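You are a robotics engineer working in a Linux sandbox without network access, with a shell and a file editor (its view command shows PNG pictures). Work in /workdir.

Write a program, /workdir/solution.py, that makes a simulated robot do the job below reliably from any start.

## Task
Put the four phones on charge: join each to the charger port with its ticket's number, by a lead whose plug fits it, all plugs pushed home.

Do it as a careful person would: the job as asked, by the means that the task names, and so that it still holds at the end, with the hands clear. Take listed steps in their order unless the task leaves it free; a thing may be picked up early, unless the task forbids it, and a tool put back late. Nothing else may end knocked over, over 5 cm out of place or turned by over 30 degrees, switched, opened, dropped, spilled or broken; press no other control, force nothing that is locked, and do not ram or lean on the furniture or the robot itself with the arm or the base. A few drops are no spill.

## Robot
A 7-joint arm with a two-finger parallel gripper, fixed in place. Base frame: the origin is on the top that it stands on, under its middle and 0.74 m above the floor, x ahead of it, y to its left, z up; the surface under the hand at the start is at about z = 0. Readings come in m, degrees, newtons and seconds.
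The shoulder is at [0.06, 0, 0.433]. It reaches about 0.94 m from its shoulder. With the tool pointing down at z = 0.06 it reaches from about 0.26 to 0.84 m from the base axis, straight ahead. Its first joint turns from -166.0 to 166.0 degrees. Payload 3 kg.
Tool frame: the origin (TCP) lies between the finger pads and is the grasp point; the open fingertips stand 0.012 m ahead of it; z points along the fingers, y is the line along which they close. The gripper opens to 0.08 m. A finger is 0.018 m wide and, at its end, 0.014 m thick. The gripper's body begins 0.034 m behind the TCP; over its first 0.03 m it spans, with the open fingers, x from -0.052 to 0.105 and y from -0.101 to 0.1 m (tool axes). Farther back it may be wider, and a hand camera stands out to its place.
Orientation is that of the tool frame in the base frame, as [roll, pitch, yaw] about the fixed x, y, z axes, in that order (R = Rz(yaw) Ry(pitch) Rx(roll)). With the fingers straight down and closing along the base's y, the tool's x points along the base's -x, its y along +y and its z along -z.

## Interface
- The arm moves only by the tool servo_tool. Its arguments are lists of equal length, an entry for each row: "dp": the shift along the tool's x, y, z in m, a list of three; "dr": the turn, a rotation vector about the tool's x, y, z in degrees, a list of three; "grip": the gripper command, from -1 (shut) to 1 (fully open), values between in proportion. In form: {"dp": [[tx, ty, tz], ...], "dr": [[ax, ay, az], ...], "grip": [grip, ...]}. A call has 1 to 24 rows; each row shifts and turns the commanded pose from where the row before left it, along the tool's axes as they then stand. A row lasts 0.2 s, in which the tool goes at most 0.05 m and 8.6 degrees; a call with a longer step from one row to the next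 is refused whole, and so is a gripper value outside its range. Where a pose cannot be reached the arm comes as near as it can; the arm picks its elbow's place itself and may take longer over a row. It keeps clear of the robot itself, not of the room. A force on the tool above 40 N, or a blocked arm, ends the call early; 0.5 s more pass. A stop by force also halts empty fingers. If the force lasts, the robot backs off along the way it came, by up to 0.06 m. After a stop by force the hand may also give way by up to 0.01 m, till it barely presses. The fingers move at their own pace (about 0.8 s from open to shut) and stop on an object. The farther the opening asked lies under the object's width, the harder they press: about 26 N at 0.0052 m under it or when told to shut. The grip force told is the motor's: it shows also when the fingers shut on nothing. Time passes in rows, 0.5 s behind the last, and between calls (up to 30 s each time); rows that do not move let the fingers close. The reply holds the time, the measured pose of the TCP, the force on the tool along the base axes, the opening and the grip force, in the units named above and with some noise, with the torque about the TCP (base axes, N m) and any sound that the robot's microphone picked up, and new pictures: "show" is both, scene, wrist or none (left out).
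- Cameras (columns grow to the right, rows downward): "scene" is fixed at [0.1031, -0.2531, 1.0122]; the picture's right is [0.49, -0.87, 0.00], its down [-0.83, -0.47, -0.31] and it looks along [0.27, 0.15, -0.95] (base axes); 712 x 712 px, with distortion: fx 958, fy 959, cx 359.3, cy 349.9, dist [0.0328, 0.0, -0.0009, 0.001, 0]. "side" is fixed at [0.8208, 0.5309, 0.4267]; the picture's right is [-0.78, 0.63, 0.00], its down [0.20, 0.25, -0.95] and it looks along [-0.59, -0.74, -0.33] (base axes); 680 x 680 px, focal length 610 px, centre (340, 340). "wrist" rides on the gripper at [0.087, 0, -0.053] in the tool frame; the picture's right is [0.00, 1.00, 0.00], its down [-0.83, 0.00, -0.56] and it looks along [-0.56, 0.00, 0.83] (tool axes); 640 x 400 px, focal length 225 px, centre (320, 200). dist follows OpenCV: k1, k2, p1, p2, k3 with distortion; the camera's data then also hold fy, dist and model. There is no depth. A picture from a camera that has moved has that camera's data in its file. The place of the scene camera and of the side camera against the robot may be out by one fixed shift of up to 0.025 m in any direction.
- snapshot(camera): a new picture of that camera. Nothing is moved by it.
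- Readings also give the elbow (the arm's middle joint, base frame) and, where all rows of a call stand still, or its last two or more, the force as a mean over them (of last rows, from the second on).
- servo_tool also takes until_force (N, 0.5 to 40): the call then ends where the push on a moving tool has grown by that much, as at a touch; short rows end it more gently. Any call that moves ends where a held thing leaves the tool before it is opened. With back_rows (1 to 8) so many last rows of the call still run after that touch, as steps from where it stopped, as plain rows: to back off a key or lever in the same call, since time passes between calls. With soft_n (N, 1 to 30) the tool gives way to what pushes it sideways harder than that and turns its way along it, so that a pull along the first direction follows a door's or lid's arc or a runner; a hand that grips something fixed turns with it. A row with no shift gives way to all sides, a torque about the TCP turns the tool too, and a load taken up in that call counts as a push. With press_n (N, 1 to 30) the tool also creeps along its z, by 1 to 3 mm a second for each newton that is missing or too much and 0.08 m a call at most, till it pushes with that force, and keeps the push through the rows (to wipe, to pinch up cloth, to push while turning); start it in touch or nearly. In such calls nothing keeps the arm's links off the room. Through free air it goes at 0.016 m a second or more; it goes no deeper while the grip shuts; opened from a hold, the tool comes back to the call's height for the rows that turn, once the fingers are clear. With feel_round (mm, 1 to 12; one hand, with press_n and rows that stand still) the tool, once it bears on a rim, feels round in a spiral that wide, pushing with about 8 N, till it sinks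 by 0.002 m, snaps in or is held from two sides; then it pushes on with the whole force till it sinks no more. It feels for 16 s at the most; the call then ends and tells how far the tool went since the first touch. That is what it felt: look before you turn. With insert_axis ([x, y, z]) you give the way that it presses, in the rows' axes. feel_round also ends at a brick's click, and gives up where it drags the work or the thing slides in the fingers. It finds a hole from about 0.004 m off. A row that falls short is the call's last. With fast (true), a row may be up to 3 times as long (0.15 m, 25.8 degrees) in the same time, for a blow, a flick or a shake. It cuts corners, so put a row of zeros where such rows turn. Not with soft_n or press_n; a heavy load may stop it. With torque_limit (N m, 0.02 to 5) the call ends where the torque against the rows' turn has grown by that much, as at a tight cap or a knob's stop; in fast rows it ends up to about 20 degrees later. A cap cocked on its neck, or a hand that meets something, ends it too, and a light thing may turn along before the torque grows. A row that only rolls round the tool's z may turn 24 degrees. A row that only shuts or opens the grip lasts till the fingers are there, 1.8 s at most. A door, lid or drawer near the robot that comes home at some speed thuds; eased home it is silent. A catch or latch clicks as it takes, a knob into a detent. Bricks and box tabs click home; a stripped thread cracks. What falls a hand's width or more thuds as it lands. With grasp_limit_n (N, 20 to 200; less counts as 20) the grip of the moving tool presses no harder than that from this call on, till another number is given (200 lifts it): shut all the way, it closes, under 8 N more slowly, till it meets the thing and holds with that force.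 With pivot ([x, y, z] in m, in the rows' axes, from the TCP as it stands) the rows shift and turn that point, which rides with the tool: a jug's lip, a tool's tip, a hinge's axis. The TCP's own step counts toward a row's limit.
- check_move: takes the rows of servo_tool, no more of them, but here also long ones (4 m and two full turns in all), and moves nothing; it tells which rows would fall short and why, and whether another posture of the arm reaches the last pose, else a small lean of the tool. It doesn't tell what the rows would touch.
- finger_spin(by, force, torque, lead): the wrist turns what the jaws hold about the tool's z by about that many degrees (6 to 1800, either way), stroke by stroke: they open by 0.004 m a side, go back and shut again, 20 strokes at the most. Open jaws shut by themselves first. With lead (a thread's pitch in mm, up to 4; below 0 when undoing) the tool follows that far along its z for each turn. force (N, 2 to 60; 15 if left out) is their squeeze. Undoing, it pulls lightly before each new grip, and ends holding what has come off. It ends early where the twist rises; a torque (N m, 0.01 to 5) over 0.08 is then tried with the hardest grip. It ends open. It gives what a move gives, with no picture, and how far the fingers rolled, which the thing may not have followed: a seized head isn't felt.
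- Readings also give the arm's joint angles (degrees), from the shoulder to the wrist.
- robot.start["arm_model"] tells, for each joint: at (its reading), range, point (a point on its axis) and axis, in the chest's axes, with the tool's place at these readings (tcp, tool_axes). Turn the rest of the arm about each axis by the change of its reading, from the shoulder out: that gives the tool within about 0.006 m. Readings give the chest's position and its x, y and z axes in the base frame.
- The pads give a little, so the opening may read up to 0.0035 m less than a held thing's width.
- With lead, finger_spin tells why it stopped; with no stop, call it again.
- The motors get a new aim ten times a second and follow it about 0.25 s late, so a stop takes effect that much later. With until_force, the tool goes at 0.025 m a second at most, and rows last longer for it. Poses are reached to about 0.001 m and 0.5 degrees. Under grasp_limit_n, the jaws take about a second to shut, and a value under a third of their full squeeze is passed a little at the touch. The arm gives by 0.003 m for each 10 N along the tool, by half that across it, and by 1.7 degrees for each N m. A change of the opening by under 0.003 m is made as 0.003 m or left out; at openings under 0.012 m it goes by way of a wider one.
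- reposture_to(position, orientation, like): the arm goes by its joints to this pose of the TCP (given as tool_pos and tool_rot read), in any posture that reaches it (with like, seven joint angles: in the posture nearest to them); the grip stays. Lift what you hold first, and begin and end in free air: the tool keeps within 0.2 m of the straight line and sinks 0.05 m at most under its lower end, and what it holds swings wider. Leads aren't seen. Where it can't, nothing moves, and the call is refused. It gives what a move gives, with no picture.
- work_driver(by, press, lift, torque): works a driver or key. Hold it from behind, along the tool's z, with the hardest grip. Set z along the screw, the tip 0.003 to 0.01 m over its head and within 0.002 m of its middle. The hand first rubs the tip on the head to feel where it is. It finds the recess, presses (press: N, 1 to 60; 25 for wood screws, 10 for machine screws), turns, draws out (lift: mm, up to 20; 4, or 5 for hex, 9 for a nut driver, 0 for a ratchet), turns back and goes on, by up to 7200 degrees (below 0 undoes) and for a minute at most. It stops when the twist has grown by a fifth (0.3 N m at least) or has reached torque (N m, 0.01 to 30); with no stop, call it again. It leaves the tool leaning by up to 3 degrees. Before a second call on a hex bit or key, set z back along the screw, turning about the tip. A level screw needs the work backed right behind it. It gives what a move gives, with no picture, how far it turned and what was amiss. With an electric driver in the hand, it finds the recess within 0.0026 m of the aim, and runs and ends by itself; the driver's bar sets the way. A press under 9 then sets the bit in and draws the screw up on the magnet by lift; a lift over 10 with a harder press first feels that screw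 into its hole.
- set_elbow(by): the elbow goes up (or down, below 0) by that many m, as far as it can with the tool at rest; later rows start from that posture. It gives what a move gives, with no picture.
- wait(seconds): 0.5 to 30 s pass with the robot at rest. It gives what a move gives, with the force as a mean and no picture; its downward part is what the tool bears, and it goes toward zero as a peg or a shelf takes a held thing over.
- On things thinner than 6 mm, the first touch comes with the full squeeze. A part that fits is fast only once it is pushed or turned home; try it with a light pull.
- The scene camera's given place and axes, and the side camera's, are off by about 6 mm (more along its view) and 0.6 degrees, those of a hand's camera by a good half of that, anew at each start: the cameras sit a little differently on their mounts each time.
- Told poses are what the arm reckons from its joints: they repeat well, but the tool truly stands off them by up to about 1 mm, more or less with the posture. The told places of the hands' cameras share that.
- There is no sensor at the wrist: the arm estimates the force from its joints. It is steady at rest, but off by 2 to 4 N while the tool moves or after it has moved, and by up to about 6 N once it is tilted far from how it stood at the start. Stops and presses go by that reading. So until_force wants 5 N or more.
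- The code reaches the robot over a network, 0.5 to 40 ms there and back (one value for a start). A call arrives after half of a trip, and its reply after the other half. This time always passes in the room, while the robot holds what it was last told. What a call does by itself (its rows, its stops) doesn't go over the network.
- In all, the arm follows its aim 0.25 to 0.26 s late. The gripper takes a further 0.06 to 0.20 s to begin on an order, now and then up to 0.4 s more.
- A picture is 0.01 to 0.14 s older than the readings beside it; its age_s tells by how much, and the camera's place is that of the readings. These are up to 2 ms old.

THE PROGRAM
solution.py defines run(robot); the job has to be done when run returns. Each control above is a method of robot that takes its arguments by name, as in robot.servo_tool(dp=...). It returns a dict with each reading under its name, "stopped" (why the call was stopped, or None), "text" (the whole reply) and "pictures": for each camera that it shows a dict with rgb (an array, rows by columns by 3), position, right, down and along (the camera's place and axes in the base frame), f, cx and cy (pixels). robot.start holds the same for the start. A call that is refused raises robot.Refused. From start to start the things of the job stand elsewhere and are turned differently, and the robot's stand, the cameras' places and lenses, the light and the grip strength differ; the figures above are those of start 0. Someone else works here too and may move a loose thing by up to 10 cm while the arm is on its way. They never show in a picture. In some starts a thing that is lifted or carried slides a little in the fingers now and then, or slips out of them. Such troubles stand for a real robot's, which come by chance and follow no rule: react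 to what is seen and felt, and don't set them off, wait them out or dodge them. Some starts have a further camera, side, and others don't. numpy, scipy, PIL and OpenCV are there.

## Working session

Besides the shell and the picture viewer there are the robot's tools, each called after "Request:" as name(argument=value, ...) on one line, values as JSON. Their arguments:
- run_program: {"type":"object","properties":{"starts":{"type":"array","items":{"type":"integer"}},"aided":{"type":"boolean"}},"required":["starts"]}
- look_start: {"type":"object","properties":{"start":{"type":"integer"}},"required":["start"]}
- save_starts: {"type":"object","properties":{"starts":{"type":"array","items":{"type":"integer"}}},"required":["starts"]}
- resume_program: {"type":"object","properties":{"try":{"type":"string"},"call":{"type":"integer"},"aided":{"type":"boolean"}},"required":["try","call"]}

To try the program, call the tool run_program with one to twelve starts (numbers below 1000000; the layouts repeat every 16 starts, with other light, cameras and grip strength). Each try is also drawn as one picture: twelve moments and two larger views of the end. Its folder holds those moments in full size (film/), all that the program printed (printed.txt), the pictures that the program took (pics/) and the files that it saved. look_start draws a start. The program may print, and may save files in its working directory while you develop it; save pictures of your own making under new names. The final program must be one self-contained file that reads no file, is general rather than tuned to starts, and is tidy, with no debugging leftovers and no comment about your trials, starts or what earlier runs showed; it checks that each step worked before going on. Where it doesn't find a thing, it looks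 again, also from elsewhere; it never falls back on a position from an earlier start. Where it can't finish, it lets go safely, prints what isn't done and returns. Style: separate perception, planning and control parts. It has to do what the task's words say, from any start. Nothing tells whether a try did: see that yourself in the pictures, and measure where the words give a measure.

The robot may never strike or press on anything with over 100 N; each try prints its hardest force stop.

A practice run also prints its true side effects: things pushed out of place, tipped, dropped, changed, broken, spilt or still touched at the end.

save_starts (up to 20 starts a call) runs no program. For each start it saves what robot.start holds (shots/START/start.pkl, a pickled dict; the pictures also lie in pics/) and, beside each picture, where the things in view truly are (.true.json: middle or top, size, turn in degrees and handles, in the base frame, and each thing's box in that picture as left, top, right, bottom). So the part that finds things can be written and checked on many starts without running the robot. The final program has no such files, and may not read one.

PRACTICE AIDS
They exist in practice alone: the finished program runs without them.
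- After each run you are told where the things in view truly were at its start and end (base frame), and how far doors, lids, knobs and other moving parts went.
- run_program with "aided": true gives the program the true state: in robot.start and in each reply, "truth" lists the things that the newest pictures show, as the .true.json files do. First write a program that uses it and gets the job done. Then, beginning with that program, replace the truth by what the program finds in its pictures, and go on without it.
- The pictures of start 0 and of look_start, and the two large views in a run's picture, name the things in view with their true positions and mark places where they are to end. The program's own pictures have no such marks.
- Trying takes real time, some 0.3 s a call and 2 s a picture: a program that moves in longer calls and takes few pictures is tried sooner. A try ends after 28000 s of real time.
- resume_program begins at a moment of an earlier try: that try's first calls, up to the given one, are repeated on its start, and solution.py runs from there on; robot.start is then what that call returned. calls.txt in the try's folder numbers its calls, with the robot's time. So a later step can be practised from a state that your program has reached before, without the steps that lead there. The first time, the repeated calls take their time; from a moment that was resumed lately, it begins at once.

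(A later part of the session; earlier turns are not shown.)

```bash
cd /workdir && cat src/h_job.py
```

```text
# ======================================================================================
# The job
# ======================================================================================

class GiveUp(Exception):
    """The job can't go on."""


TRAVEL_HEIGHT = 0.105
PECKS = 14
WIDE_RELEASE = 0.044  # A pinched cord springs up between the fingers, and catches on them unless they part widely.


class Job:
    def __init__(self, robot):
        self.robot, self.arm = robot, Arm(robot)
        self.rack = self.hue = self.ground = None
        self.phones, self.ends = [], []

    @property
    def taken(self):
        return [end.sits_in for end in self.ends if end.sits_in]

    # ---- Getting about and looking

    def route(self, goal):
        """Up, across and down to the goal."""
        here = self.arm.aim
        return [pose.shifted(Z * (TRAVEL_HEIGHT - pose.p[2])) for pose in (here, goal)
                if pose.p[2] < TRAVEL_HEIGHT - 0.005] + [goal]

    def untwist(self):
        """Brings the empty hand up over the middle of the mat, and the arm into its plain posture."""
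        here = self.arm.aim
        if here.p[2] < 0.19:
            self.arm.move(here.shifted(Z * (0.2 - here.p[2])))
        self.arm.untwist(Pose(self.rack((0.04, 0.1, 0.26)), hand_axes(heading_of(-self.rack.R[:, 1]), 10.0)))

    def travel(self, *options):
        """Brings the empty hand to the first of the poses that can be reached; tells whether there was one."""
        for again in (False, True):
            if again or (self.rack and self.arm.is_twisted and self.arm.aim.p[2] > 0.19):
                self.untwist()
            for goal in options:
                if self.arm.can_reach(*self.route(goal)) and self.arm.move(*self.route(goal), rest=1):
                    return True
            if not (self.rack and self.arm.is_twisted):
                break
        return False

    def look_from(self, at, yaw=0.0, lean=34.0):
        """A picture from a place in the rack frame, or from as near to it as the arm gets."""
        self.arm.gap = FULL_OPENING
        pose = self.rack * camera_pose(at, yaw - 90.0, lean)
        inward = unit((0.5, 0.0, 0.3) - pose.p)
        self.travel(*(pose.shifted(inward * back) for back in (0.0, 0.03, 0.06, 0.1, 0.16)))
        return self.arm.look()

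    def look_at_mat(self, x, y, height, end=None):
        view = self.look_from((x, y, height))
        mat = MatView(view, self.rack, self.hue, end and end.colour, [other.colour for other in self.ends])
        self.ground.update(mat)
        return mat

    def plugs_in(self, mat, kinds):
        """The loose plugs in a view: those that aren't seen in line with one in a socket."""
        seated = [socket.seat(self.rack)(-X * back) for socket in self.taken for back in (0.005, 0.017, 0.029, 0.04)]
        shadows = [mat.view.on_level(mat.view.project(point), 0.004) for point in seated]
        return [plug for plug in find_plugs(mat, kinds)
                if all(np.linalg.norm(plug.middle - shadow) > 0.011 for shadow in shadows)]

    # ---- Taking stock

    def find_rack(self):
        pictures = self.robot.start["pictures"]
        views = (View(pictures[name]) for name in ("wrist", "scene", "side") if name in pictures)
        for view in itertools.chain(views, self.wide_views()):
            rack = spot_rack(view)
            if rack is not None:
                self.rack = rack
                rack = spot_rack(self.look_from((0.0, -0.02, 0.26)))
            if rack is not None:
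                self.rack = rack
                return
        raise GiveUp("the charger was not found")

    def wide_views(self):
        for azimuth in (0, 35, -35, 70, -70):
            if self.travel(camera_pose(turn(Z, azimuth) @ (0.42, 0.0, 0.45), azimuth + 180.0, 34.0)):
                yield self.arm.look()
                yield View(self.robot.snapshot(camera="scene")["pictures"]["scene"])

    def read_rack(self):
        """Measures the rack and the camera's mount, and returns the phones' sockets and their ports."""
        views, sides = [self.arm.look()], {}
        for shift in (0.0, 0.025, -0.02):
            views.append(self.look_from((0.1 + shift, -0.04, 0.2 + shift), -60.0, 25.0))
            views.append(self.look_from((-0.04 - shift, -0.04, 0.2 + shift), 30.0, 25.0))
            for side in (-1, 1):
                sides[side] = self.socket_view(side * 0.157, shift)
                views.append(sides[side])
            self.rack, self.arm.mount, count, error = fit_rack(views, self.rack)
            numbers = match_tickets(views, self.rack)
            sockets = [read_socket(sides[np.sign(x)], self.rack, x) for x, _ in CRADLES]
            if count >= 14 and error < 0.2 and numbers is not None and all(sockets):
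                phones = [Socket(f"the phone with ticket {number + 1}", kind, np.array([x, 0.0, SOCKET_Z]))
                          for number, (kind, x) in zip(numbers, sockets)]
                return phones, [Socket(f"port {number + 1}", WIDE, np.array([PORT_X[number], 0.0, PORT_Z]))
                                for number in numbers]
        raise GiveUp("the tickets or the sockets could not be read")

    def socket_view(self, x, shift=0.0):
        return self.look_from((np.clip(x, -0.11, 0.14), 0.1 + shift, 0.17 + abs(shift)), 0.0, 52.0)

    def roll_for(self, socket):
        """The least roll of the hand with which it gets to a socket."""
        if any(self.can_serve(socket, body_grip(lean)) for lean in (8, 20, 32)):
            return 0.0
        away = -np.sign(self.rack.R[0, 0])
        return next((away * roll for roll in (22, 28, 32, 35) if self.can_serve(socket, tail_grip(away * roll))), away * 38)

    def can_serve(self, socket, grip):
        """Whether the hand, standing at grip in a plug's frame, can push that plug into the socket."""
        return self.arm.can_reach(*self.route((socket.seat(self.rack) * grip).shifted(-X * 0.002)))

    def find_leads(self):
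        views = [self.look_from((x, 0.1, 0.26)) for x in (0.17, -0.1)]
        self.hue, self.ground = mat_hue(views, self.rack), Ground(self.rack)
        mats, plugs, ends = [MatView(view, self.rack, self.hue) for view in views], [], None
        further = (self.look_at_mat(x, y, 0.22) for y in (0.07, 0.19) for x in (-0.17, 0.04, 0.25))
        for count, mat in enumerate(itertools.chain(mats, further)):
            self.ground.update(mat)
            plugs += self.plugs_in(mat, KINDS)
            ends = sort_into_leads(plugs, [phone.kind for phone in self.phones])
            if count and ends and all(end.seen and end.other.seen for end in ends):
                break
        if not ends:
            raise GiveUp("a fitting lead was not found for every phone")
        return ends

    def find(self, end):
        """A fresh close view of a loose plug: the view and the plug, or two Nones."""
        places = [(x, y, 0.24) for y in (0.09, 0.2) for x in (-0.15, 0.04, 0.22)]
        if end.seen:
            last = self.rack.inverse()(end.seen.middle)
            places.sort(key=lambda place: np.hypot(place[0] - last[0], place[1] - last[1]))
            places.insert(0, (last[0], last[1] + 0.01, 0.19))
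        for _ in range(9):
            if not places:
                break
            x, y, height = places.pop(0)
            mat = self.look_at_mat(x, y, height, end)
            if plug := self.spot(end, self.plugs_in(mat, end.kinds())):
                end.seen, found = plug, self.rack.inverse()(plug.middle)
                if height < 0.2 and np.hypot(found[0] - x, found[1] + 0.01 - y) < 0.035:
                    return mat, plug
                places.insert(0, (found[0], found[1] + 0.01, 0.19))
        return None, None

    def spot(self, end, plugs):
        """Of the plugs in a view, the one that is most likely this end, lying flat or on its edge."""
        colours = [other.colour for other in self.ends]
        plugs = [plug for plug in plugs
                 if min(colours, key=lambda colour: np.linalg.norm(colour - plug.colour)) is end.colour
                 and plug.kind.name == end.kind.name and (plug.kind is end.kind or plug.quality > 0.82)]
        return max(plugs, key=lambda plug: plug.quality + 0.1 * (plug.kind is end.kind), default=None)

    def survey(self):
        """Looks where the loose plugs lie now, since a cord that is moved sweeps others along."""
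        loose = [end for end in self.ends if not end.sits_in]
        if len(loose) > 1:
            along = [end.place(self.rack)[0] for end in loose]
            mat = self.look_at_mat((min(along) + max(along)) / 2, 0.12, 0.26)
            plugs = [plug for plug in self.plugs_in(mat, KINDS) if plug.quality > 0.7]
            for end in loose:
                end.seen = self.spot(end, plugs) or end.seen

    def follow_cord(self, end, pose):
        """Moves the camera along a cord from a plug's pose; yields each view, the cord so far and its stretch."""
        cord, station = cord_stub(pose), 6
        while station - 3 < len(cord):
            x, y, _ = self.rack.inverse()(cord[min(station, len(cord) - 1)])
            mat = self.look_at_mat(x, y, 0.19, end)
            cord = trace_cord(mat, cord[:max(station - 6, 2)], end.colour)
            yield mat, cord, (station - 6, station + 6)
            station += 12

    def review(self):
        """Looks at the plugs that should be home, and marks those that are not; tells whether all were."""
        doubted = [end for end in self.ends if end.sits_in and not end.doubted]
        for aside, out in ((0.0, 0.02), (0.03, 0.01), (-0.03, 0.03)):
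            view = None
            for end in sorted(doubted, key=lambda end: end.sits_in.place[0]):
                x = end.sits_in.place[0]
                if view is None or x > station + 0.055:
                    station = x + 0.04
                    view = self.look_from((station + aside, out, 0.2))
                mat = MatView(view, self.rack, self.hue, end.colour, [other.colour for other in self.ends])
                if is_home(mat, end.kind, end.sits_in.seat(self.rack)):
                    doubted.remove(end)
        for end in doubted:
            end.doubted = True
        return not doubted

    # ---- Taking up and laying down

    def touch_mat(self, hand):
        """Lowers the hand from above this pose till the fingertips touch; gives the height of the touch over it."""
        self.arm.move(hand.shifted(Z * 0.0065), step=0.015)
        self.arm.push(-Z * 0.013, 5.5, step=0.0007)
        return self.arm.pose.p[2] - hand.p[2]

    def take(self, end, grip, clearance):
        """Closes the fingers just over the mat; gives how far over it if they hold something, else None."""
        self.arm.gap = grip.opening
        if self.arm.move(*self.route(grip.hand.shifted(Z * 0.03))):
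            level = self.touch_mat(grip.hand)
            if level < 0.0024:
                self.arm.shift(Z * clearance)
                self.arm.set_fingers(0.0)
                if grip.span[0] < self.arm.opening < grip.span[1]:
                    end.misses.clear()
                    return self.arm.pose.p[2] - grip.hand.p[2] - level
        end.misses.append(grip.hand.p)
        self.let_go(grip.opening)
        return None

    def first_in_reach(self, grips):
        return next((grip for grip in grips if self.arm.can_reach(*self.route(grip.hand))), None)

    def let_go(self, opening, way=Z):
        """Opens the fingers a little and rises so high that a cord caught on them slides off."""
        self.arm.set_fingers(opening)
        clear = self.arm.aim.shifted(way * 0.025)
        for height, outward in ((0.21, 0.0), (0.21, 0.06), (0.12, 0.06)):
            top = clear.shifted(Z * (height - clear.p[2]) + X * outward)
            if self.arm.can_reach(clear, top):
                self.arm.move(clear, top, step=0.03)
                return
        self.arm.move(clear)

    def holds(self, width):
        return self.arm.opening > EMPTY and abs(self.arm.opening - width) < 0.002

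    def pick(self, end, grip):
        """Takes a plug off the mat; gives its pose in the tool frame, or None."""
        clearance = self.take(end, grip, TOUCH_GAP if grip.width > 0.006 else 0.0005)
        if clearance is None:
            return None
        hand = self.arm.aim
        plug = hand * grip.held
        self.ground.forget(plug([(x, 0, 0) for x in np.arange(-0.045, 0.011, 0.011)]), 0.012)
        self.arm.move(hand.shifted(Z * 0.01), hand.shifted(Z * 0.04 - plug.R[:, 0] * 0.015), step=0.012)
        if self.arm.opening < EMPTY:
            end.misses.append(grip.hand.p)
            self.let_go(grip.opening)
            return None
        return grip.held.shifted(-hand.R.T @ Z * clearance)

    def lay_down(self, end, held):
        """Lays the plug in the fingers on a clear part of the mat, pointing more toward the rack."""
        here = self.arm.aim
        heading = heading_of((here * held).R[:, 0])
        swing = np.clip(wrap(heading_of(-self.rack.R[:, 1]) - heading), -80, 80)
        facing, lean = heading_of(np.cross(Z, here.R[:, 1])), np.degrees(np.arcsin(here.R[2, 0]))
        behind = (here * held)(-X * BODY_LENGTH / 2) - here.p
        height = max(here.p[2], 0.06)
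        up = here.shifted(Z * (height - here.p[2]) + self.rack.R[:, 1] * max(0.06 - self.rack.inverse()(here.p)[1], 0))
        for spot, share in itertools.product(self.ground.free_spots(end), (1.0, 0.5, 0.0)):
            hand = hand_on_mat(spot - turn(Z, swing * share) @ behind, facing + swing * share, lean)
            over = hand.shifted(Z * (height - hand.p[2]) - turn(Z, heading + swing * share)[:, 0] * 0.015)
            if (abs(wrist_turn(hand)) < WRIST_RANGE and has_room(hand, 0.026, self.rack, self.taken)
                    and self.arm.can_reach(up, over, hand)):
                self.arm.move(up, over, step=0.025)
                self.touch_mat(hand.shifted(Z * 0.002))
                break
        else:
            self.arm.move(up)
            self.arm.push(-Z * height, 5.5, step=0.001)
        end.seen, end.wipes = Plug(end.kind, self.arm.pose * held), 0
        self.let_go(self.arm.opening + 0.01)

    def flatten(self, end, plug):
        """Wipes across a tilted plug with shut fingers till it lies flat; tells whether the hand got there.

        Its twisted cord may let it stay flat only one way round, so the two ways are tried in turn.
        """
        across = plug.pose.R[:, 1] * (-1) ** len(end.wiped_at)
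        hands = (hand_on_mat(plug.middle - across * 0.007, heading_of(plug.pose.R[:, 0]) + skew, 0.0)
                 .shifted(Z * end.kind.thickness) for skew in (0, -30, 30, 180, -60, 60))
        for hand in hands:
            path = [hand.shifted(Z * 0.02), hand, hand.shifted(across * 0.036)]
            if (abs(wrist_turn(hand)) < WRIST_RANGE and all(has_room(pose, 0.0, self.rack, self.taken) for pose in path)
                    and self.arm.can_reach(*self.route(path[0]), *path[1:])):
                break
        else:
            return False
        self.arm.gap = 0.0
        self.arm.move(*self.route(path[0]), hand.shifted(Z * 0.013))
        self.arm.push(-Z * 0.016, 5.5, step=0.001)
        for _ in range(6):
            if self.arm.pose.p[2] < hand.p[2] + 0.0009:
                break
            self.arm.shift(across * 0.006, step=0.002, press_n=5.0)
            self.arm.aim = self.arm.pose
        end.may_be_tilted, end.wipes = False, end.wipes + 1
        end.wiped_at.append(plug.middle)
        end.seen = Plug(end.kind, plug.pose.shifted((self.arm.pose.p - hand.p) * (0.5, 0.5, 0.0)))
        self.let_go(0.0)
        return True

    def find_pinch(self, end, plug, stations):
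        """The cord of a loose plug, as far as it was followed, and the best pinch on it."""
        for mat, cord, stretch in itertools.islice(self.follow_cord(end, plug.pose), stations):
            grips = cord_grips(mat, cord, stretch, self.taken, end.most_clutter())
            if grip := self.first_in_reach(end.untried(grips)[:12]):
                return cord, grip
        return None, None

    def tow(self, end, plug, stations, length=CORD_LENGTH):
        """Draws a plug that can't be taken as it lies to a better place by its cord, which is that long.

        Tells whether there was a place to pinch within so many views along the cord.
        """
        cord, grip = self.find_pinch(end, plug, stations)
        if grip is None or self.take(end, grip, 0.0005) is None:
            return grip is not None
        chain = np.vstack([plug.middle, cord[:grip.along + 1]]) * (1, 1, 0) + Z * 0.002
        self.ground.forget(cord[:grip.along + 8], 0.006)
        self.ground.forget(np.linspace(chain[1], 2 * chain[0] - chain[1], 5), 0.012)
        ahead = unit(cord[grip.along - 2] - cord[grip.along])
        askew = wrap(heading_of(-self.rack.R[:, 1]) - heading_of(ahead))
        swing = np.clip(askew - np.clip(askew, -30, 30), -70, 70) * stiffness(chain)
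        start, opening = self.arm.aim, 0.016
        raised = start.shifted(Z * 0.03 - ahead * 0.015)
        for spot, lying in self.ground.tows(end, chain, swing, length - grip.along * CORD_STEP - 0.06):
            hand = Pose(np.array([spot[0], spot[1], start.p[2] + 0.003]), turn(Z, swing) @ start.R)
            path = [raised, hand.shifted(Z * 0.025 + unit(lying - spot) * 0.02), hand]
            if (has_room(hand, WIDE_RELEASE, self.rack, self.taken) and abs(wrist_turn(hand)) < WRIST_RANGE
                    and self.arm.can_reach(*path)):
                self.arm.move(*path[:2], hand.shifted(Z * 0.003), step=0.015)
                end.seen, opening = Plug(end.kind, level_pose(lying, heading_of(lying - spot))), WIDE_RELEASE
                break
        self.let_go(opening)
        return True

    def tow_unseen(self, end):
        """Follows the cord of a plug that isn't in sight from its other end, and draws out what lies where it stops."""
        start = end.other.sits_in.seat(self.rack) if end.other.sits_in else getattr(self.find(end.other)[1], "pose", None)
        if start:
            *_, (_, cord, _) = self.follow_cord(end, start)
            if len(cord) > 24:
                tail = level_pose(cord[-4], heading_of(cord[-2] - cord[-6]))
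                self.tow(end, Plug(end.kind, tail * level_pose(X * TAIL_LENGTH, 0.0)), 4, len(cord) * CORD_STEP)

    def uncover(self, end, mat, plug):
        """Gets a plug into the open, by its own cord or by moving the lead that is in the way; tells if it tried."""
        if self.tow(end, plug, 1):
            return True
        if other := end_in_the_way(mat, plug, [other for other in self.ends if other not in (end, end.other)]):
            self.park(other)
        return other is not None

    # ---- Plugging

    def carry(self, held, socket):
        """Brings the plug in the fingers to a place in front of a socket; gives two views of it, or None."""
        gate = socket.seat(self.rack).nudged([-0.05, 0, 0, 0, 0, 0]) * held.inverse()
        here, out = self.arm.aim, self.rack.R[:, 1]
        low = min(hand(HAND_POINTS)[:, 2].min() - hand.p[2] for hand in (here, gate))
        height = max(0.062, 0.055 - low)
        away = out * max(0.07 - self.rack.inverse()(here.p)[1], 0.0)
        for aside, rise in ((0.0, 0.0), (0.07, 0.0), (0.07, 0.05)):
            up, over = (hand.shifted(Z * (height + rise - hand.p[2])) for hand in (here, gate))
            path = [up, up.shifted(away + X * aside), over.shifted(out * 0.012)]
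            if self.arm.can_reach(*path, over, gate):
                views = [self.arm.look() for legs in (path, [over.shifted(-out * 0.012)])
                         if self.arm.move(*legs, step=0.025, swing=6.0, rest=1)]
                return views if len(views) == 2 else None
        return None

    def measure_held(self, end, held, socket, views):
        """The plug's pose in the fingers; None if it is rolled more than the hand can make up for at the socket."""
        if end.kind is ROUND or socket.roll:
            return held
        # What lies behind the tip can feign a roll in one of the views, but hardly in both.
        roll = min((held_roll(view, end.kind, held) for view in views), key=abs)
        if abs(roll) <= 2.5:
            return held
        for left in (0.0, 3.0):
            rolled = held * Pose(np.zeros(3), turn(X, roll - left * np.sign(roll)))
            hand = socket.seat(self.rack) * rolled.inverse()
            if has_room(hand, end.kind.width, self.rack, self.taken, 0.001) and self.arm.can_reach(hand):
                return rolled
        return None

    def plug_in(self, end, held, socket):
        """Feels for the socket with light pecks, the first on the face beside it; tells whether the plug went home."""
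        arm, seat, width, length = self.arm, socket.seat(self.rack), self.arm.opening, end.kind.tip_length
        inward, search, faces = seat.R[:, 0], SocketSearch(), []

        def tip():
            return (seat.inverse() * arm.pose * held)(X * length)

        def hand_at(depth, aside, up):
            return seat.nudged([depth - length, aside, up, 0, 0, 0]) * held.inverse()

        arm.heard("snap")
        path = [hand_at(-0.012, 0.0034, tip()[2]), hand_at(-0.012, 0.0034, 0.0), hand_at(-0.007, 0.0034, 0.0)]
        for _ in range(PECKS):
            if not arm.move(*path, step=0.012) or not self.holds(width):
                break
            if not arm.push(inward * (length + 0.018), 8.0, step=0.0015) or not self.holds(width):
                break
            touch = tip()
            if not faces or touch[0] < np.median(faces) + 0.0009:
                faces.append(touch[0])
            elif self.push_home(inward, lambda: tip()[0] - np.median(faces) - length):
                socket.place[0] = self.rack.inverse()((arm.pose * held).p)[0]
                return True
            search.missed(touch[1:])
            clear = np.median(faces) - 0.003
            path = [arm.aim.shifted(inward * (clear - tip()[0])), hand_at(clear, *search.best())]
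        arm.shift(-inward * (tip()[0] + 0.025), step=0.01)
        return False

    def push_home(self, inward, depth):
        """Pushes till the plug has snapped in and is home; depth() is below zero while it isn't."""
        snapped = False
        for force in (17.0, 20.0, 23.0):
            before = depth()
            self.arm.push(inward * (force / 2000 + 0.003 - before), force)
            just_snapped = self.arm.heard("snap")
            snapped = snapped or just_snapped
            is_stuck = depth() - before < 0.0005 and not just_snapped
            if (snapped and depth() > -0.0005) or is_stuck or self.arm.opening < EMPTY:
                break
        return snapped and depth() > -0.0012

    def deliver(self, end, held, socket):
        """Carries the plug in the fingers to a socket and plugs it in, or else lays it down again.

        A plug that is lost at the socket may have stayed in it.
        """
        width = self.arm.opening
        views = self.carry(held, socket)
        measured = views and self.holds(width) and self.measure_held(end, held, socket, views)
        if measured and self.plug_in(end, measured, socket):
            end.sits_in = socket
            self.let_go(max(width, 0.009) + 0.005, unit(-self.arm.aim.R[:, 2] + self.rack.R[:, 1] * 0.05))
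        elif self.arm.opening > EMPTY:
            end.may_be_tilted = end.kind is not ROUND
            self.lay_down(end, held)
        else:
            end.seen = Plug(end.kind, self.arm.pose * held)
            end.sits_in, end.doubted = (socket, True) if measured else (None, False)
            self.let_go(0.02)

    def draw_out(self, end):
        """Takes a plug out of a socket by its strain relief, with the hand rolled as its own socket needs it.

        Gives the plug's pose in the tool frame, or None. A doubted plug that isn't felt there is loose,
        and one that stands out so far that the fingers meet its body is laid down.
        """
        seat = end.sits_in.seat(self.rack)
        hand = seat * tail_grip(end.socket.roll)
        self.arm.gap = 0.028 if end.doubted else 0.02
        if not self.travel(hand.shifted(-hand.R[:, 2] * 0.025)):
            return None
        if self.arm.move(hand, step=0.005, until_force=9.0):
            self.arm.set_fingers(0.0)
        held = self.arm.pose.inverse() * seat if not self.arm.gap and self.arm.opening > 0.003 else None
        if held:
            self.arm.move(hand.shifted(-seat.R[:, 0] * 0.03), step=0.004)
            self.arm.heard("pop")
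        else:
            self.let_go(0.02, -hand.R[:, 2])
        if held or end.doubted:
            end.seen, end.sits_in = Plug(end.kind, seat.shifted(-seat.R[:, 0] * 0.05)), None
        end.doubted = end.sits_in is not None
        if held and self.arm.opening > 0.0065:
            return self.lay_down(end, held)
        return held

    def bring_on(self, end, socket):
        """Takes a loose plug to a socket if it can be gripped well enough, and else moves it to where it can."""
        mat, plug = self.find(end)
        if plug is None:
            return self.tow_unseen(end)
        if (end.may_be_tilted or plug.kind is not end.kind) and end.wipes < 2 and self.flatten(end, plug):
            return
        grips = end.untried(plug_grips(mat, plug, self.taken, end.most_clutter()))
        grip = self.first_in_reach(grip for grip in grips[:20]
                                   if not grip.width or self.can_serve(socket, grip.held.inverse()))
        if (grip is None or len(end.misses) % 2) and self.uncover(end, mat, plug):
            return
        if grip is None:
            self.tow(end, plug, 4)
        elif held := self.pick(end, grip):
            if grip.width and plug.kind is end.kind and self.holds(grip.width - 0.0006):
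                self.deliver(end, held, socket)
            else:
                end.may_be_tilted = bool(grip.width) and end.kind is not ROUND
                self.lay_down(end, held)

    def park(self, end):
        """Moves a loose plug out of the way of the cords to come."""
        end.parkings += 1
        mat, plug = self.find(end)
        if plug:
            grip = self.first_in_reach(plug_grips(mat, plug, self.taken, end.most_clutter())[:20])
            if grip is None:
                self.uncover(end, mat, plug)
            elif held := self.pick(end, grip):
                self.lay_down(end, held)

    def advance(self, end):
        """Does the next thing that brings a plug nearer to its socket."""
        blocker = next((other for other in self.ends if other is not end and other.sits_in in end.needs()), None)
        covered = next((other for other, threat in end.threats(self.ends, self.rack).items()
                        if threat > 0.4 and other.parkings < 2), None)
        if blocker:
            if held := self.draw_out(blocker):
                self.lay_down(blocker, held)
        elif end.sits_in:
            if held := self.draw_out(end):
                self.deliver(end, held, end.socket)
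        elif covered:
            self.park(covered)
        else:
            self.bring_on(end, end.socket.helper or end.socket)

    def do(self):
        self.find_rack()
        self.phones, ports = self.read_rack()
        leads = self.find_leads()
        for phone in self.phones:
            phone.roll = self.roll_for(phone)
        for phone in self.phones:
            if phone.roll:
                plan_help(phone, self.phones, self.rack)
        self.ends = self.ground.ends = share_out(leads, self.phones, ports, self.rack)
        self.work()

    def work(self):
        """Goes on till all plugs are seen to be home, or the others have had all their turns."""
        while True:
            end = next_end(self.ends, self.rack)
            if end is None and self.review():
                return
            if end:
                end.turns += 1
                self.advance(end)
            if end and end.done:
                self.survey()
            if self.arm.heard("pop"):
                self.review()

    def stand_clear(self):
        self.arm.set_fingers(max(self.arm.gap, 0.022))
        self.arm.shift(Z * max(0.2 - self.arm.aim.p[2], 0.01))


def run(robot):
    job = Job(robot)
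    try:
        job.do()
    except (GiveUp, robot.Refused) as reason:
        print(f"Stopped: {reason}.")
    job.stand_clear()
    undone = [end.socket.name for end in job.ends if not end.done]
    if undone or not job.ends:
        print("Not done: no plug is home in " + (", ".join(undone) or "any socket") + ".")
    else:
        print("All four phones are joined to their ports.")
```

```bash
cd /workdir && cat src/e_plan.py
```

```text
# ======================================================================================
# Planning: which plug goes where, and in which order
# ======================================================================================

TURNS = 14
NEAR_CORD = 0.032


@dataclass(eq=False)
class Socket:
    """A charger port or a phone's socket.

    roll is what the hand needs to get there past the robot's plate. A plug can be gripped that way
    only while a helper socket holds it. in_the_way lists the sockets whose plugs the rolled hand would hit.
    """
    name: str
    kind: Kind
    place: np.ndarray
    roll: float = 0.0
    helper: "Socket" = None
    in_the_way: tuple = ()

    def seat(self, rack):
        """The pose of a plug that is home in it."""
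        return rack * level_pose(self.place, -90.0)

    @property
    def box(self):
        """The room that a plug in it takes, in the rack frame."""
        return self.place - (0.008, 0.0, 0.012), self.place + (0.008, 0.045, 0.005)


@dataclass(eq=False)
class End:
    """One plug of a lead: where it was last seen, where it belongs and where it sits."""
    colour: np.ndarray
    kind: Kind
    seen: Plug = None
    other: "End" = None
    socket: Socket = None
    sits_in: Socket = None
    doubted: bool = False
    turns: int = 0
    parkings: int = 0
    may_be_tilted: bool = False
    wipes: int = 0
    wiped_at: list = field(default_factory=list)
    misses: list = field(default_factory=list)

    @property
    def done(self):
        return self.sits_in is self.socket and not self.doubted

    @property
    def is_lying(self):
        """Whether it is loose, at a known place."""
        return bool(self.seen) and not self.sits_in

    def kinds(self):
        """What a loose plug of this lead may look like."""
        kinds = [self.kind] + [self.other.kind] * (self.other.sits_in is None)
        return kinds + [self.kind.on_edge()] * (self.kind is not ROUND)

    def needs(self):
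        """The sockets besides its own that no other plug may sit in till this one is home."""
        return [socket for socket in (*self.socket.in_the_way, self.sits_in or self.socket.helper)
                if socket not in (None, self.socket)]

    def most_clutter(self):
        """How much may lie in the fingers' way, in square centimetres: more, the longer it takes."""
        return 0.2 + 0.04 * self.turns

    def untried(self, grips):
        return [grip for grip in grips if all(np.linalg.norm(grip.hand.p - miss) > 0.007 for miss in self.misses)]

    def pose(self, rack):
        """Where it is, as far as that is known."""
        return self.seen.pose if self.is_lying else (self.sits_in or self.socket).seat(rack)

    def place(self, rack):
        """The middle of its body, in the rack frame."""
        return rack.inverse()(self.pose(rack)(-X * BODY_LENGTH / 2))

    def coming_cord(self, rack, both=False):
        """The curve of as much of the cord as will lie anew once this plug, or both, are home."""
        if both or self.other.sits_in:
            return bow(self.socket.seat(rack), self.other.socket.seat(rack), 0.2, 1.0)
        return bow(self.socket.seat(rack), self.other.pose(rack), 0.0, 0.5)[:40]

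    def threats(self, ends, rack):
        """For each other loose plug, from 0 to 1, how surely the coming cord will cover it."""
        cord, threats = self.coming_cord(rack), {}
        for end in ends:
            if end.is_lying and end is not self:
                gap = distance_to(cord[:20] if end is self.other else cord, end.seen.pose([-X * 0.008, -X * 0.025]))
                threats[end] = max(1 - gap.min() / NEAR_CORD, 0.0)
        return threats


def bow(first, last, sag, firmness):
    """The curve of a cord between two plugs.

    It leaves them along their axes, turned toward each other by sag; firmness is how well the last holds it.
    """
    start, stop = first(-X * TAIL_LENGTH), last(-X * TAIL_LENGTH)
    share, reach = np.linspace(0, 1, 61)[:, None], np.linspace(0, 0.4, 81)[:, None, None]
    bows = ((1 - share) ** 3 * start + share ** 3 * stop
            + 3 * share * (1 - share) ** 2 * (start - reach * first.R[:, 0] + sag * (stop - start))
            + 3 * share ** 2 * (1 - share) * (stop - firmness * reach * last.R[:, 0] - sag * (stop - start)))
    lengths = np.linalg.norm(np.diff(bows, axis=1), axis=2).sum(1)
    return bows[np.argmin(np.abs(lengths - CORD_LENGTH))]


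def distance_to(curve, points):
    """How far points are from a curve, seen from above."""
    return np.linalg.norm((points[:, None] - curve)[..., :2], axis=2).min(1)


def sort_into_leads(plugs, kinds):
    """The phone ends of the leads, one for each of the kinds, from sightings; None if a lead is missing."""
    plugs, groups = distinct(plugs), []
    for plug in (plug for plug in plugs if plug.quality > 0.78):
        group = min(groups, key=lambda group: np.linalg.norm(group[0].colour - plug.colour), default=None)
        if group is None or np.linalg.norm(group[0].colour - plug.colour) > SAME_COLOUR:
            groups.append([plug])
        elif len(group) == 1 and (group[0].kind is WIDE) != (plug.kind is WIDE):
            group.append(plug)
    groups = sorted(groups, key=lambda group: -sum(plug.quality for plug in group))[:len(kinds)]
    if len(groups) < len(kinds):
        return None
    ends = []
    clash = [[any(plug.kind not in (WIDE, kind) for plug in group) for kind in kinds] for group in groups]
    for row, column in zip(*linear_sum_assignment(clash)):
        if clash[row][column]:
            return None
        colour = np.mean([plug.colour for plug in groups[row]], 0)
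        alike = groups[row] + [plug for plug in plugs if np.linalg.norm(plug.colour - colour) < 0.6 * SAME_COLOUR]
        small, wide = (End(colour, kind, next((plug for plug in alike if plug.kind is kind), None))
                       for kind in (kinds[column], WIDE))
        small.other, wide.other = wide, small
        ends.append(small)
    return ends


def plan_help(phone, phones, rack):
    """Picks the helper for a phone that needs a rolled hand: a socket of the same kind, in easy reach."""
    phone.helper = next((other for other in phones if other.kind is phone.kind and not other.roll), None)
    palm = rack.inverse()((phone.seat(rack) * tail_grip(phone.roll))(HAND_POINTS))
    phone.in_the_way = tuple(other for other in phones if other is not phone and gap_to(palm, other.box) < 0.005)


def share_out(ends, phones, ports, rack):
    """Gives each lead a phone that it fits and that phone's port, and returns all plugs in working order."""
    def along(end):
        return rack.inverse()((end.seen or end.other.seen).middle)[0]

    def cost(end, phone, port):
        crossed = (along(end) - along(end.other)) * (phone.place[0] - port.place[0]) < 0
        return 100 * (end.kind is not phone.kind) + 0.1 * crossed + (along(end) - phone.place[0]) ** 2

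    costs = [[cost(end, phone, port) for phone, port in zip(phones, ports)] for end in ends]
    for row, column in zip(*linear_sum_assignment(costs)):
        ends[row].socket, ends[row].other.socket = phones[column], ports[column]
    ends = sorted(ends, key=lambda end: (bool(end.socket.roll), abs(along(end.other) - end.other.socket.place[0])))
    return [each for end in ends for each in (end.other, end)]


def next_end(ends, rack):
    """The plug to work on, of those that are not home and not in another's way.

    Stubborn ones wait. A wide plug goes before its other end, as it is the harder one to take once
    its cord is twisted. Of the rest it is the first whose cord will cover the least.
    """
    def rank(end):
        covers = round(sum(threat * (6 if other.kind is WIDE else 3) for other, threat in end.threats(ends, rack).items()))
        return end.sits_in is None, end.turns // 5, end.kind is not WIDE and end.other in todo, covers

    todo = [end for end in ends if not end.done and end.turns < TURNS + 3 * bool(end.sits_in)]
    needed = [socket for end in ends if end in todo or (end.sits_in and not end.done) for socket in end.needs()]
    return min((end for end in todo if end.socket not in needed), default=None, key=rank)


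class SocketSearch:
    """How likely a socket is at each offset (aside, up) from where the tip expects it."""

    def __init__(self):
        self.offsets = plane_grid(np.zeros(2), X[:2], Y[:2], (0.004, 0.005), 0.0002)
        self.chance = sum(share * np.exp(-0.5 * np.sum((self.offsets / spread) ** 2, -1)) / np.prod(spread)
                          for share, spread in ((0.8, (0.0006, 0.0008)), (0.2, (0.0012, 0.002))))

    def best(self):
        catch = ndimage.gaussian_filter(self.chance, 3)
        return self.offsets[np.unravel_index(catch.argmax(), catch.shape)]

    def missed(self, offset):
        self.chance *= 1 - 0.85 * expit((0.0008 - np.linalg.norm(self.offsets - offset, axis=-1)) / 0.00015)


# ======================================================================================
# Planning: room for the hand, grips, and places on the mat
# ======================================================================================

def box_points(low, high, spacing=0.017):
    axes = [np.linspace(a, b, max(2, int(np.ceil((b - a) / spacing)) + 1)) for a, b in zip(low, high)]
    return np.array(list(itertools.product(*axes)))


HAND_POINTS = np.vstack([box_points((-0.018, -0.101, -0.09), (0.018, 0.101, -0.034)),
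                         box_points((-0.052, -0.02, -0.07), (-0.02, 0.02, -0.034)),
                         box_points((0.07, -0.016, -0.07), (0.105, 0.016, -0.038))])
ROBOT_PLATE = ((-0.3, -0.13, 0.06), (0.14, 0.21, 0.1))
TOUCH_GAP = 0.001
EMPTY = 0.0011


def gap_to(points, box):
    return np.linalg.norm(np.maximum(np.maximum(box[0] - points, points - box[1]), 0), axis=1).min()


def has_room(hand, opening, rack, taken, margin=0.003):
    """Whether the hand stands clear of the robot's plate, the mat, the rack and the plugs in it."""
    body = hand(HAND_POINTS)
    finger = np.vstack([FINGER, box_points((-0.009, 0, -0.009), (0.009, 0.014, 0.012), 0.007)]) + Y * opening / 2
    points = rack.inverse()(np.vstack([body, hand(finger), hand(finger * (1, -1, 1))]))
    return (gap_to(body, ROBOT_PLATE) > 0.007 and body[:, 2].min() > 0.011
            and all(gap_to(points, box) > margin for box in (*RACK_BOXES, *(socket.box for socket in taken))))


def hand_on_mat(point, heading, lean):
    """The hand with its fingertips just on the mat, on both sides of a point at the height of a plug's axis."""
    axes, tilt = hand_axes(heading, lean), np.radians(lean)
    drop = 0.012 * np.cos(tilt) + 0.009 * abs(np.sin(tilt))
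    return Pose(np.array([point[0], point[1], 0.004]) - axes[:, 2] * (drop - 0.004) / np.cos(tilt), axes)


@dataclass
class Grip:
    """A way to take hold of something on the mat.

    span is the least and most that the fingers read when they have got it. held is a plug's pose in
    the tool frame, and width what they read when they hold it well enough to plug it in (0 for a grip
    that can only move it). along counts the points of a cord.
    """
    hand: Pose
    opening: float
    span: tuple
    cost: float
    held: Pose = None
    width: float = 0.0
    along: int = 0


def clutter(mat, hand, opening, own, width):
    """The area, in square centimetres, of other cords and plugs that the fingers would land on or enclose.

    What is to be gripped runs along the x of own and is that wide. Cords may hang above the mat.
    """
    view, areas = mat.view, []
    for height in (0.003, 0.018):
        middle = hand.p + hand.R[:, 2] * (height - hand.p[2]) / hand.R[2, 2]
        points = plane_grid(middle, np.cross(Z, hand.R[:, 1]), hand.R[:, 1], (0.011, opening / 2 + 0.015), 0.001)
        is_own = np.abs(own.inverse()(view.on_level(view.project(points), 0.003))[..., 1]) < width / 2 + 0.002
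        blocked = (view.sample(points, mat.cover) > 0.6) & (~is_own | (view.sample(points, mat.foreign) > 0.5))
        areas.append(np.where(view.shows(points), blocked, 0.1).sum() / 100)
    return max(areas)


def plug_grips(mat, plug, taken, most_clutter):
    """Grips on a lying plug, the best first: on its body or strain relief to plug it in, elsewhere to move it."""
    rack, kind, grips = mat.rack, plug.kind, []
    leans_on_rack = gap_to(rack.inverse()(plug.pose([X * kind.tip_length])), RACK_BOXES[0]) < 0.003
    places = ((-0.0143, 0.006, kind.width, 0.0), (-0.0325, 0.003, 0.0052, 2.5), (-0.004, 0.006, 0.0, 6.0),
              (-0.023, 0.003, 0.0, 6.0), (0.008, EMPTY, 0.0, 6.5))
    # Fingers that both lean and stand askew meet the plug with a raised corner, and ride up on it.
    stances = [(skew, lean) for lean, most in ((8, 42), (20, 14), (32, 0)) for skew in range(-most, most + 1, 14)]
    for (ahead, least, width, cost), (skew, lean), flip in itertools.product(places, stances, (0, 180)):
        heading, ahead = heading_of(plug.pose.R[:, 0]) + skew, ahead + (lean - 8) * (-0.00009 if flip else 0.00009)
        lying = level_pose(plug.pose(X * ahead), heading) * level_pose(-X * ahead, 0.0)
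        hand = hand_on_mat(plug.pose(X * ahead), heading + flip, lean)
        breadth = 0.006 if ahead < -0.03 else kind.width
        opening = breadth + 0.007 + BODY_LENGTH * abs(np.sin(np.radians(skew)))
        if flip or leans_on_rack or abs(skew) > (28 if width == kind.width else 14):
            width, cost = 0.0, max(cost, 6.0) + flip / 120
        area = clutter(mat, hand, opening, plug.pose, breadth)
        if area < most_clutter and abs(wrist_turn(hand)) < WRIST_RANGE and has_room(hand, opening, rack, taken):
            cost += lean / 20 + abs(skew) / 14 + 8 * area
            span = least, max(kind.width, kind.thickness) + 0.004
            grips.append(Grip(hand, opening, span, cost, hand.inverse() * lying, width))
    return sorted(grips, key=lambda grip: grip.cost)


def cord_grips(mat, cord, stretch, taken, most_clutter):
    """Pinches of a stretch of a traced cord; the best, near its first point, first."""
    rack, grips = mat.rack, []
    for along in range(max(stretch[0], 2), min(stretch[1], len(cord) - 2), 2):
        run = level_pose(cord[along], heading_of(cord[along - 2] - cord[along + 2]))
        for skew, flip, lean in itertools.product((0, -22, 22, -42, 42), (0, 180), (6, 25, -12)):
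            hand = hand_on_mat(run.p, heading_of(run.R[:, 0]) + skew + flip, lean)
            opening = 0.014 + 0.02 * abs(np.tan(np.radians(skew)))
            area = clutter(mat, hand, opening, run, 0.0055)
            if area < most_clutter and abs(wrist_turn(hand)) < WRIST_RANGE and has_room(hand, opening, rack, taken):
                cost = along / 10 + abs(skew) / 22 + abs(lean - 6) / 20 + flip / 180 + 8 * area
                grips.append(Grip(hand, opening, (EMPTY, 0.0075), cost, along=along))
    return sorted(grips, key=lambda grip: grip.cost)


def end_in_the_way(mat, plug, ends):
    """The nearest loose end, still to be parked, of the lead that lies in the way of a grip on the plug; or None."""
    around = plug.pose(plane_grid(-X * 0.014, X, Y, (0.02, 0.025), 0.0005))
    is_foreign = (mat.view.sample(around, mat.foreign) > 0.5) & (mat.view.sample(around, mat.cover) > 0.6)
    cores = colour_of(mat.view.sample(around, mat.tint))[ndimage.binary_erosion(is_foreign, iterations=3)]
    if len(cores) < 20:
        return None
    colour = min((end.colour for end in ends), key=lambda colour: np.median(np.linalg.norm(cores - colour, axis=1)))
    return min((end for end in ends if end.colour is colour and end.is_lying and end.parkings < 2),
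               default=None, key=lambda end: np.linalg.norm(end.seen.middle - plug.middle))


def body_grip(lean):
    """The hand's pose, in a plug's frame, for holding it by its body."""
    return hand_on_mat(-X * 0.0143, 0.0, lean).shifted(-Z * 0.003)


def tail_grip(roll):
    """The rolled hand's pose, in a plug's frame, for holding it by its round strain relief."""
    axes = hand_axes(0.0, 10.0, roll)
    return Pose(-X * (TAIL_LENGTH - 0.0015) - axes[:, 2] * 0.0065, axes)


class Ground:
    """What lies where on the mat in front of the rack, as last seen; what wasn't seen counts as covered."""

    STEP = 0.002

    def __init__(self, rack):
        self.rack, self.ends = rack, []
        self.grid = plane_grid(np.array([0.02, 0.16, 0.002]), X, Y, (0.4, 0.16), self.STEP)
        self.covered = np.ones(self.grid.shape[:2], bool)

    def update(self, mat):
        points = self.rack(self.grid)
        seen = mat.view.shows(points)
        self.covered[seen] = mat.view.sample(points, cv2.blur(mat.cover, (3, 3)))[seen] > 0.6

    def forget(self, points, radius):
        """Counts the mat around these points as clear, since what lies there is about to move."""
        for point in self.rack.inverse()(points):
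            self.covered &= np.linalg.norm((self.grid - point)[..., :2], axis=-1) > radius

    def crowding(self, points):
        """0 where the fingers would come down clear of everything, rising to 1 on top of something."""
        clearance = ndimage.distance_transform_edt(~self.covered) * self.STEP
        cells = (self.rack.inverse()(points) - self.grid[0, 0]) / self.STEP
        return np.clip(1 - ndimage.map_coordinates(clearance, cells.T[1::-1], order=1) / 0.038, 0, 1)

    def awkwardness(self, points):
        """How far places are outside the part of the mat where the hand can take a plug from any side."""
        x, y, _ = self.rack.inverse()(points).T
        return np.max([0 * x, 0.06 - y, y - 0.24, x - 0.3, 0.285 - points[:, 0]], 0)

    def wrong_side(self, points, end):
        """How far places are on that side of a lead's other end where its cord would twist or loop."""
        side = np.sign(end.socket.place[0] - end.other.socket.place[0])
        border = max(side * end.other.place(self.rack)[0], side * end.other.socket.place[0])
        return np.maximum(border + 0.04 - side * self.rack.inverse()(points)[:, 0], 0)

    def badness(self, points, end):
        """How poor places are for a loose plug, now and when the other leads are home."""
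        x, y, _ = self.rack.inverse()(points).T
        astray = np.hypot(x - end.socket.place[0], y - 0.09)
        crowding = self.crowding(points)
        for rival in self.ends:
            if not rival.done and rival is not end:
                own = rival is end.other
                cord = rival.coming_cord(self.rack, rival.kind is not WIDE and not own)[:20 if own else None]
                crowding = np.maximum(crowding, 1 - distance_to(cord, points) / 0.045)
        return 4 * crowding + 60 * self.awkwardness(points) + 25 * self.wrong_side(points, end) + 4 * astray

    def spots(self, end, slack):
        """Places on the mat, within slack of the lead's other end if that is fast."""
        spots = self.rack(self.grid[::4, ::4].reshape(-1, 3))
        within = np.linalg.norm(spots - self.rack(end.other.place(self.rack)), axis=1) < slack
        return spots[(within | (end.other.sits_in is None)) & (self.awkwardness(spots) < 0.04)]

    def covering(self, spot, end):
        """How closely the cord of a plug that is laid at spot would pass the loose plugs of other leads."""
        cord = bow(end.other.pose(self.rack), level_pose(spot, heading_of(-self.rack.R[:, 1])), 0.0, 0.5)
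        loose = [other.seen.middle for other in self.ends if other.is_lying and other not in (end, end.other)]
        return np.max(1 - distance_to(cord, np.reshape(loose, (-1, 3))) / 0.07, initial=0.0)

    def free_spots(self, end):
        """Places near a plug at which to lay it, the best first; not where it wouldn't lie flat before."""
        spots = self.spots(end, CORD_LENGTH - 0.11)
        ways = np.linalg.norm(spots - end.seen.middle, axis=1)
        cost = self.badness(spots, end) + 5 * ways + 40 * np.maximum(ways - 0.13, 0)
        for place in end.wiped_at:
            cost += 1.5 * np.maximum(1 - np.linalg.norm(spots - place, axis=1) / 0.09, 0)
        return spots[sorted(np.argsort(cost)[:300], key=lambda k: cost[k] + 2 * self.covering(spots[k], end))[:60:6]]

    def tows(self, end, chain, swing, slack):
        """Places to bring the chain's last point to, each with where its first will lie; the best first.

        A short chain keeps its shape and turns by swing; a long one trails.
        """
        spots = self.spots(end, slack)
        ways = np.linalg.norm(spots - chain[-1], axis=1)
        spots, ways = (each[(ways > 0.025) & (ways < 0.16)] for each in (spots, ways))
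        stiff = stiffness(chain)
        lying = stiff * (spots + turn(Z, swing) @ (chain[0] - chain[-1])) + (1 - stiff) * trail(chain, spots)
        cost = self.badness(lying, end) + 2 * self.crowding(spots) + 15 * self.wrong_side(spots, end) + 12 * ways
        return [(spots[k], lying[k]) for k in np.argsort(cost)[:200:5]]


def stiffness(chain):
    """1 for a piece of cord so short that it keeps its shape, falling to 0 for one so long that it trails."""
    return np.clip((24 - len(chain)) / 12, 0, 1)


def trail(chain, goals):
    """Where a chain's first point ends when its last is drawn straight to each of the goals."""
    chains, links = np.repeat(chain[None], len(goals), 0), np.linalg.norm(np.diff(chain, axis=0), axis=1)
    for share in np.linspace(0, 1, 30):
        chains[:, -1] = chain[-1] + (goals - chain[-1]) * share
        for k in range(len(chain) - 2, -1, -1):
            link = chains[:, k] - chains[:, k + 1]
            length = np.linalg.norm(link, axis=1, keepdims=True) + 1e-9
            chains[:, k] = chains[:, k + 1] + link * np.minimum(links[k] / length, 1)
    return chains[:, 0]
```

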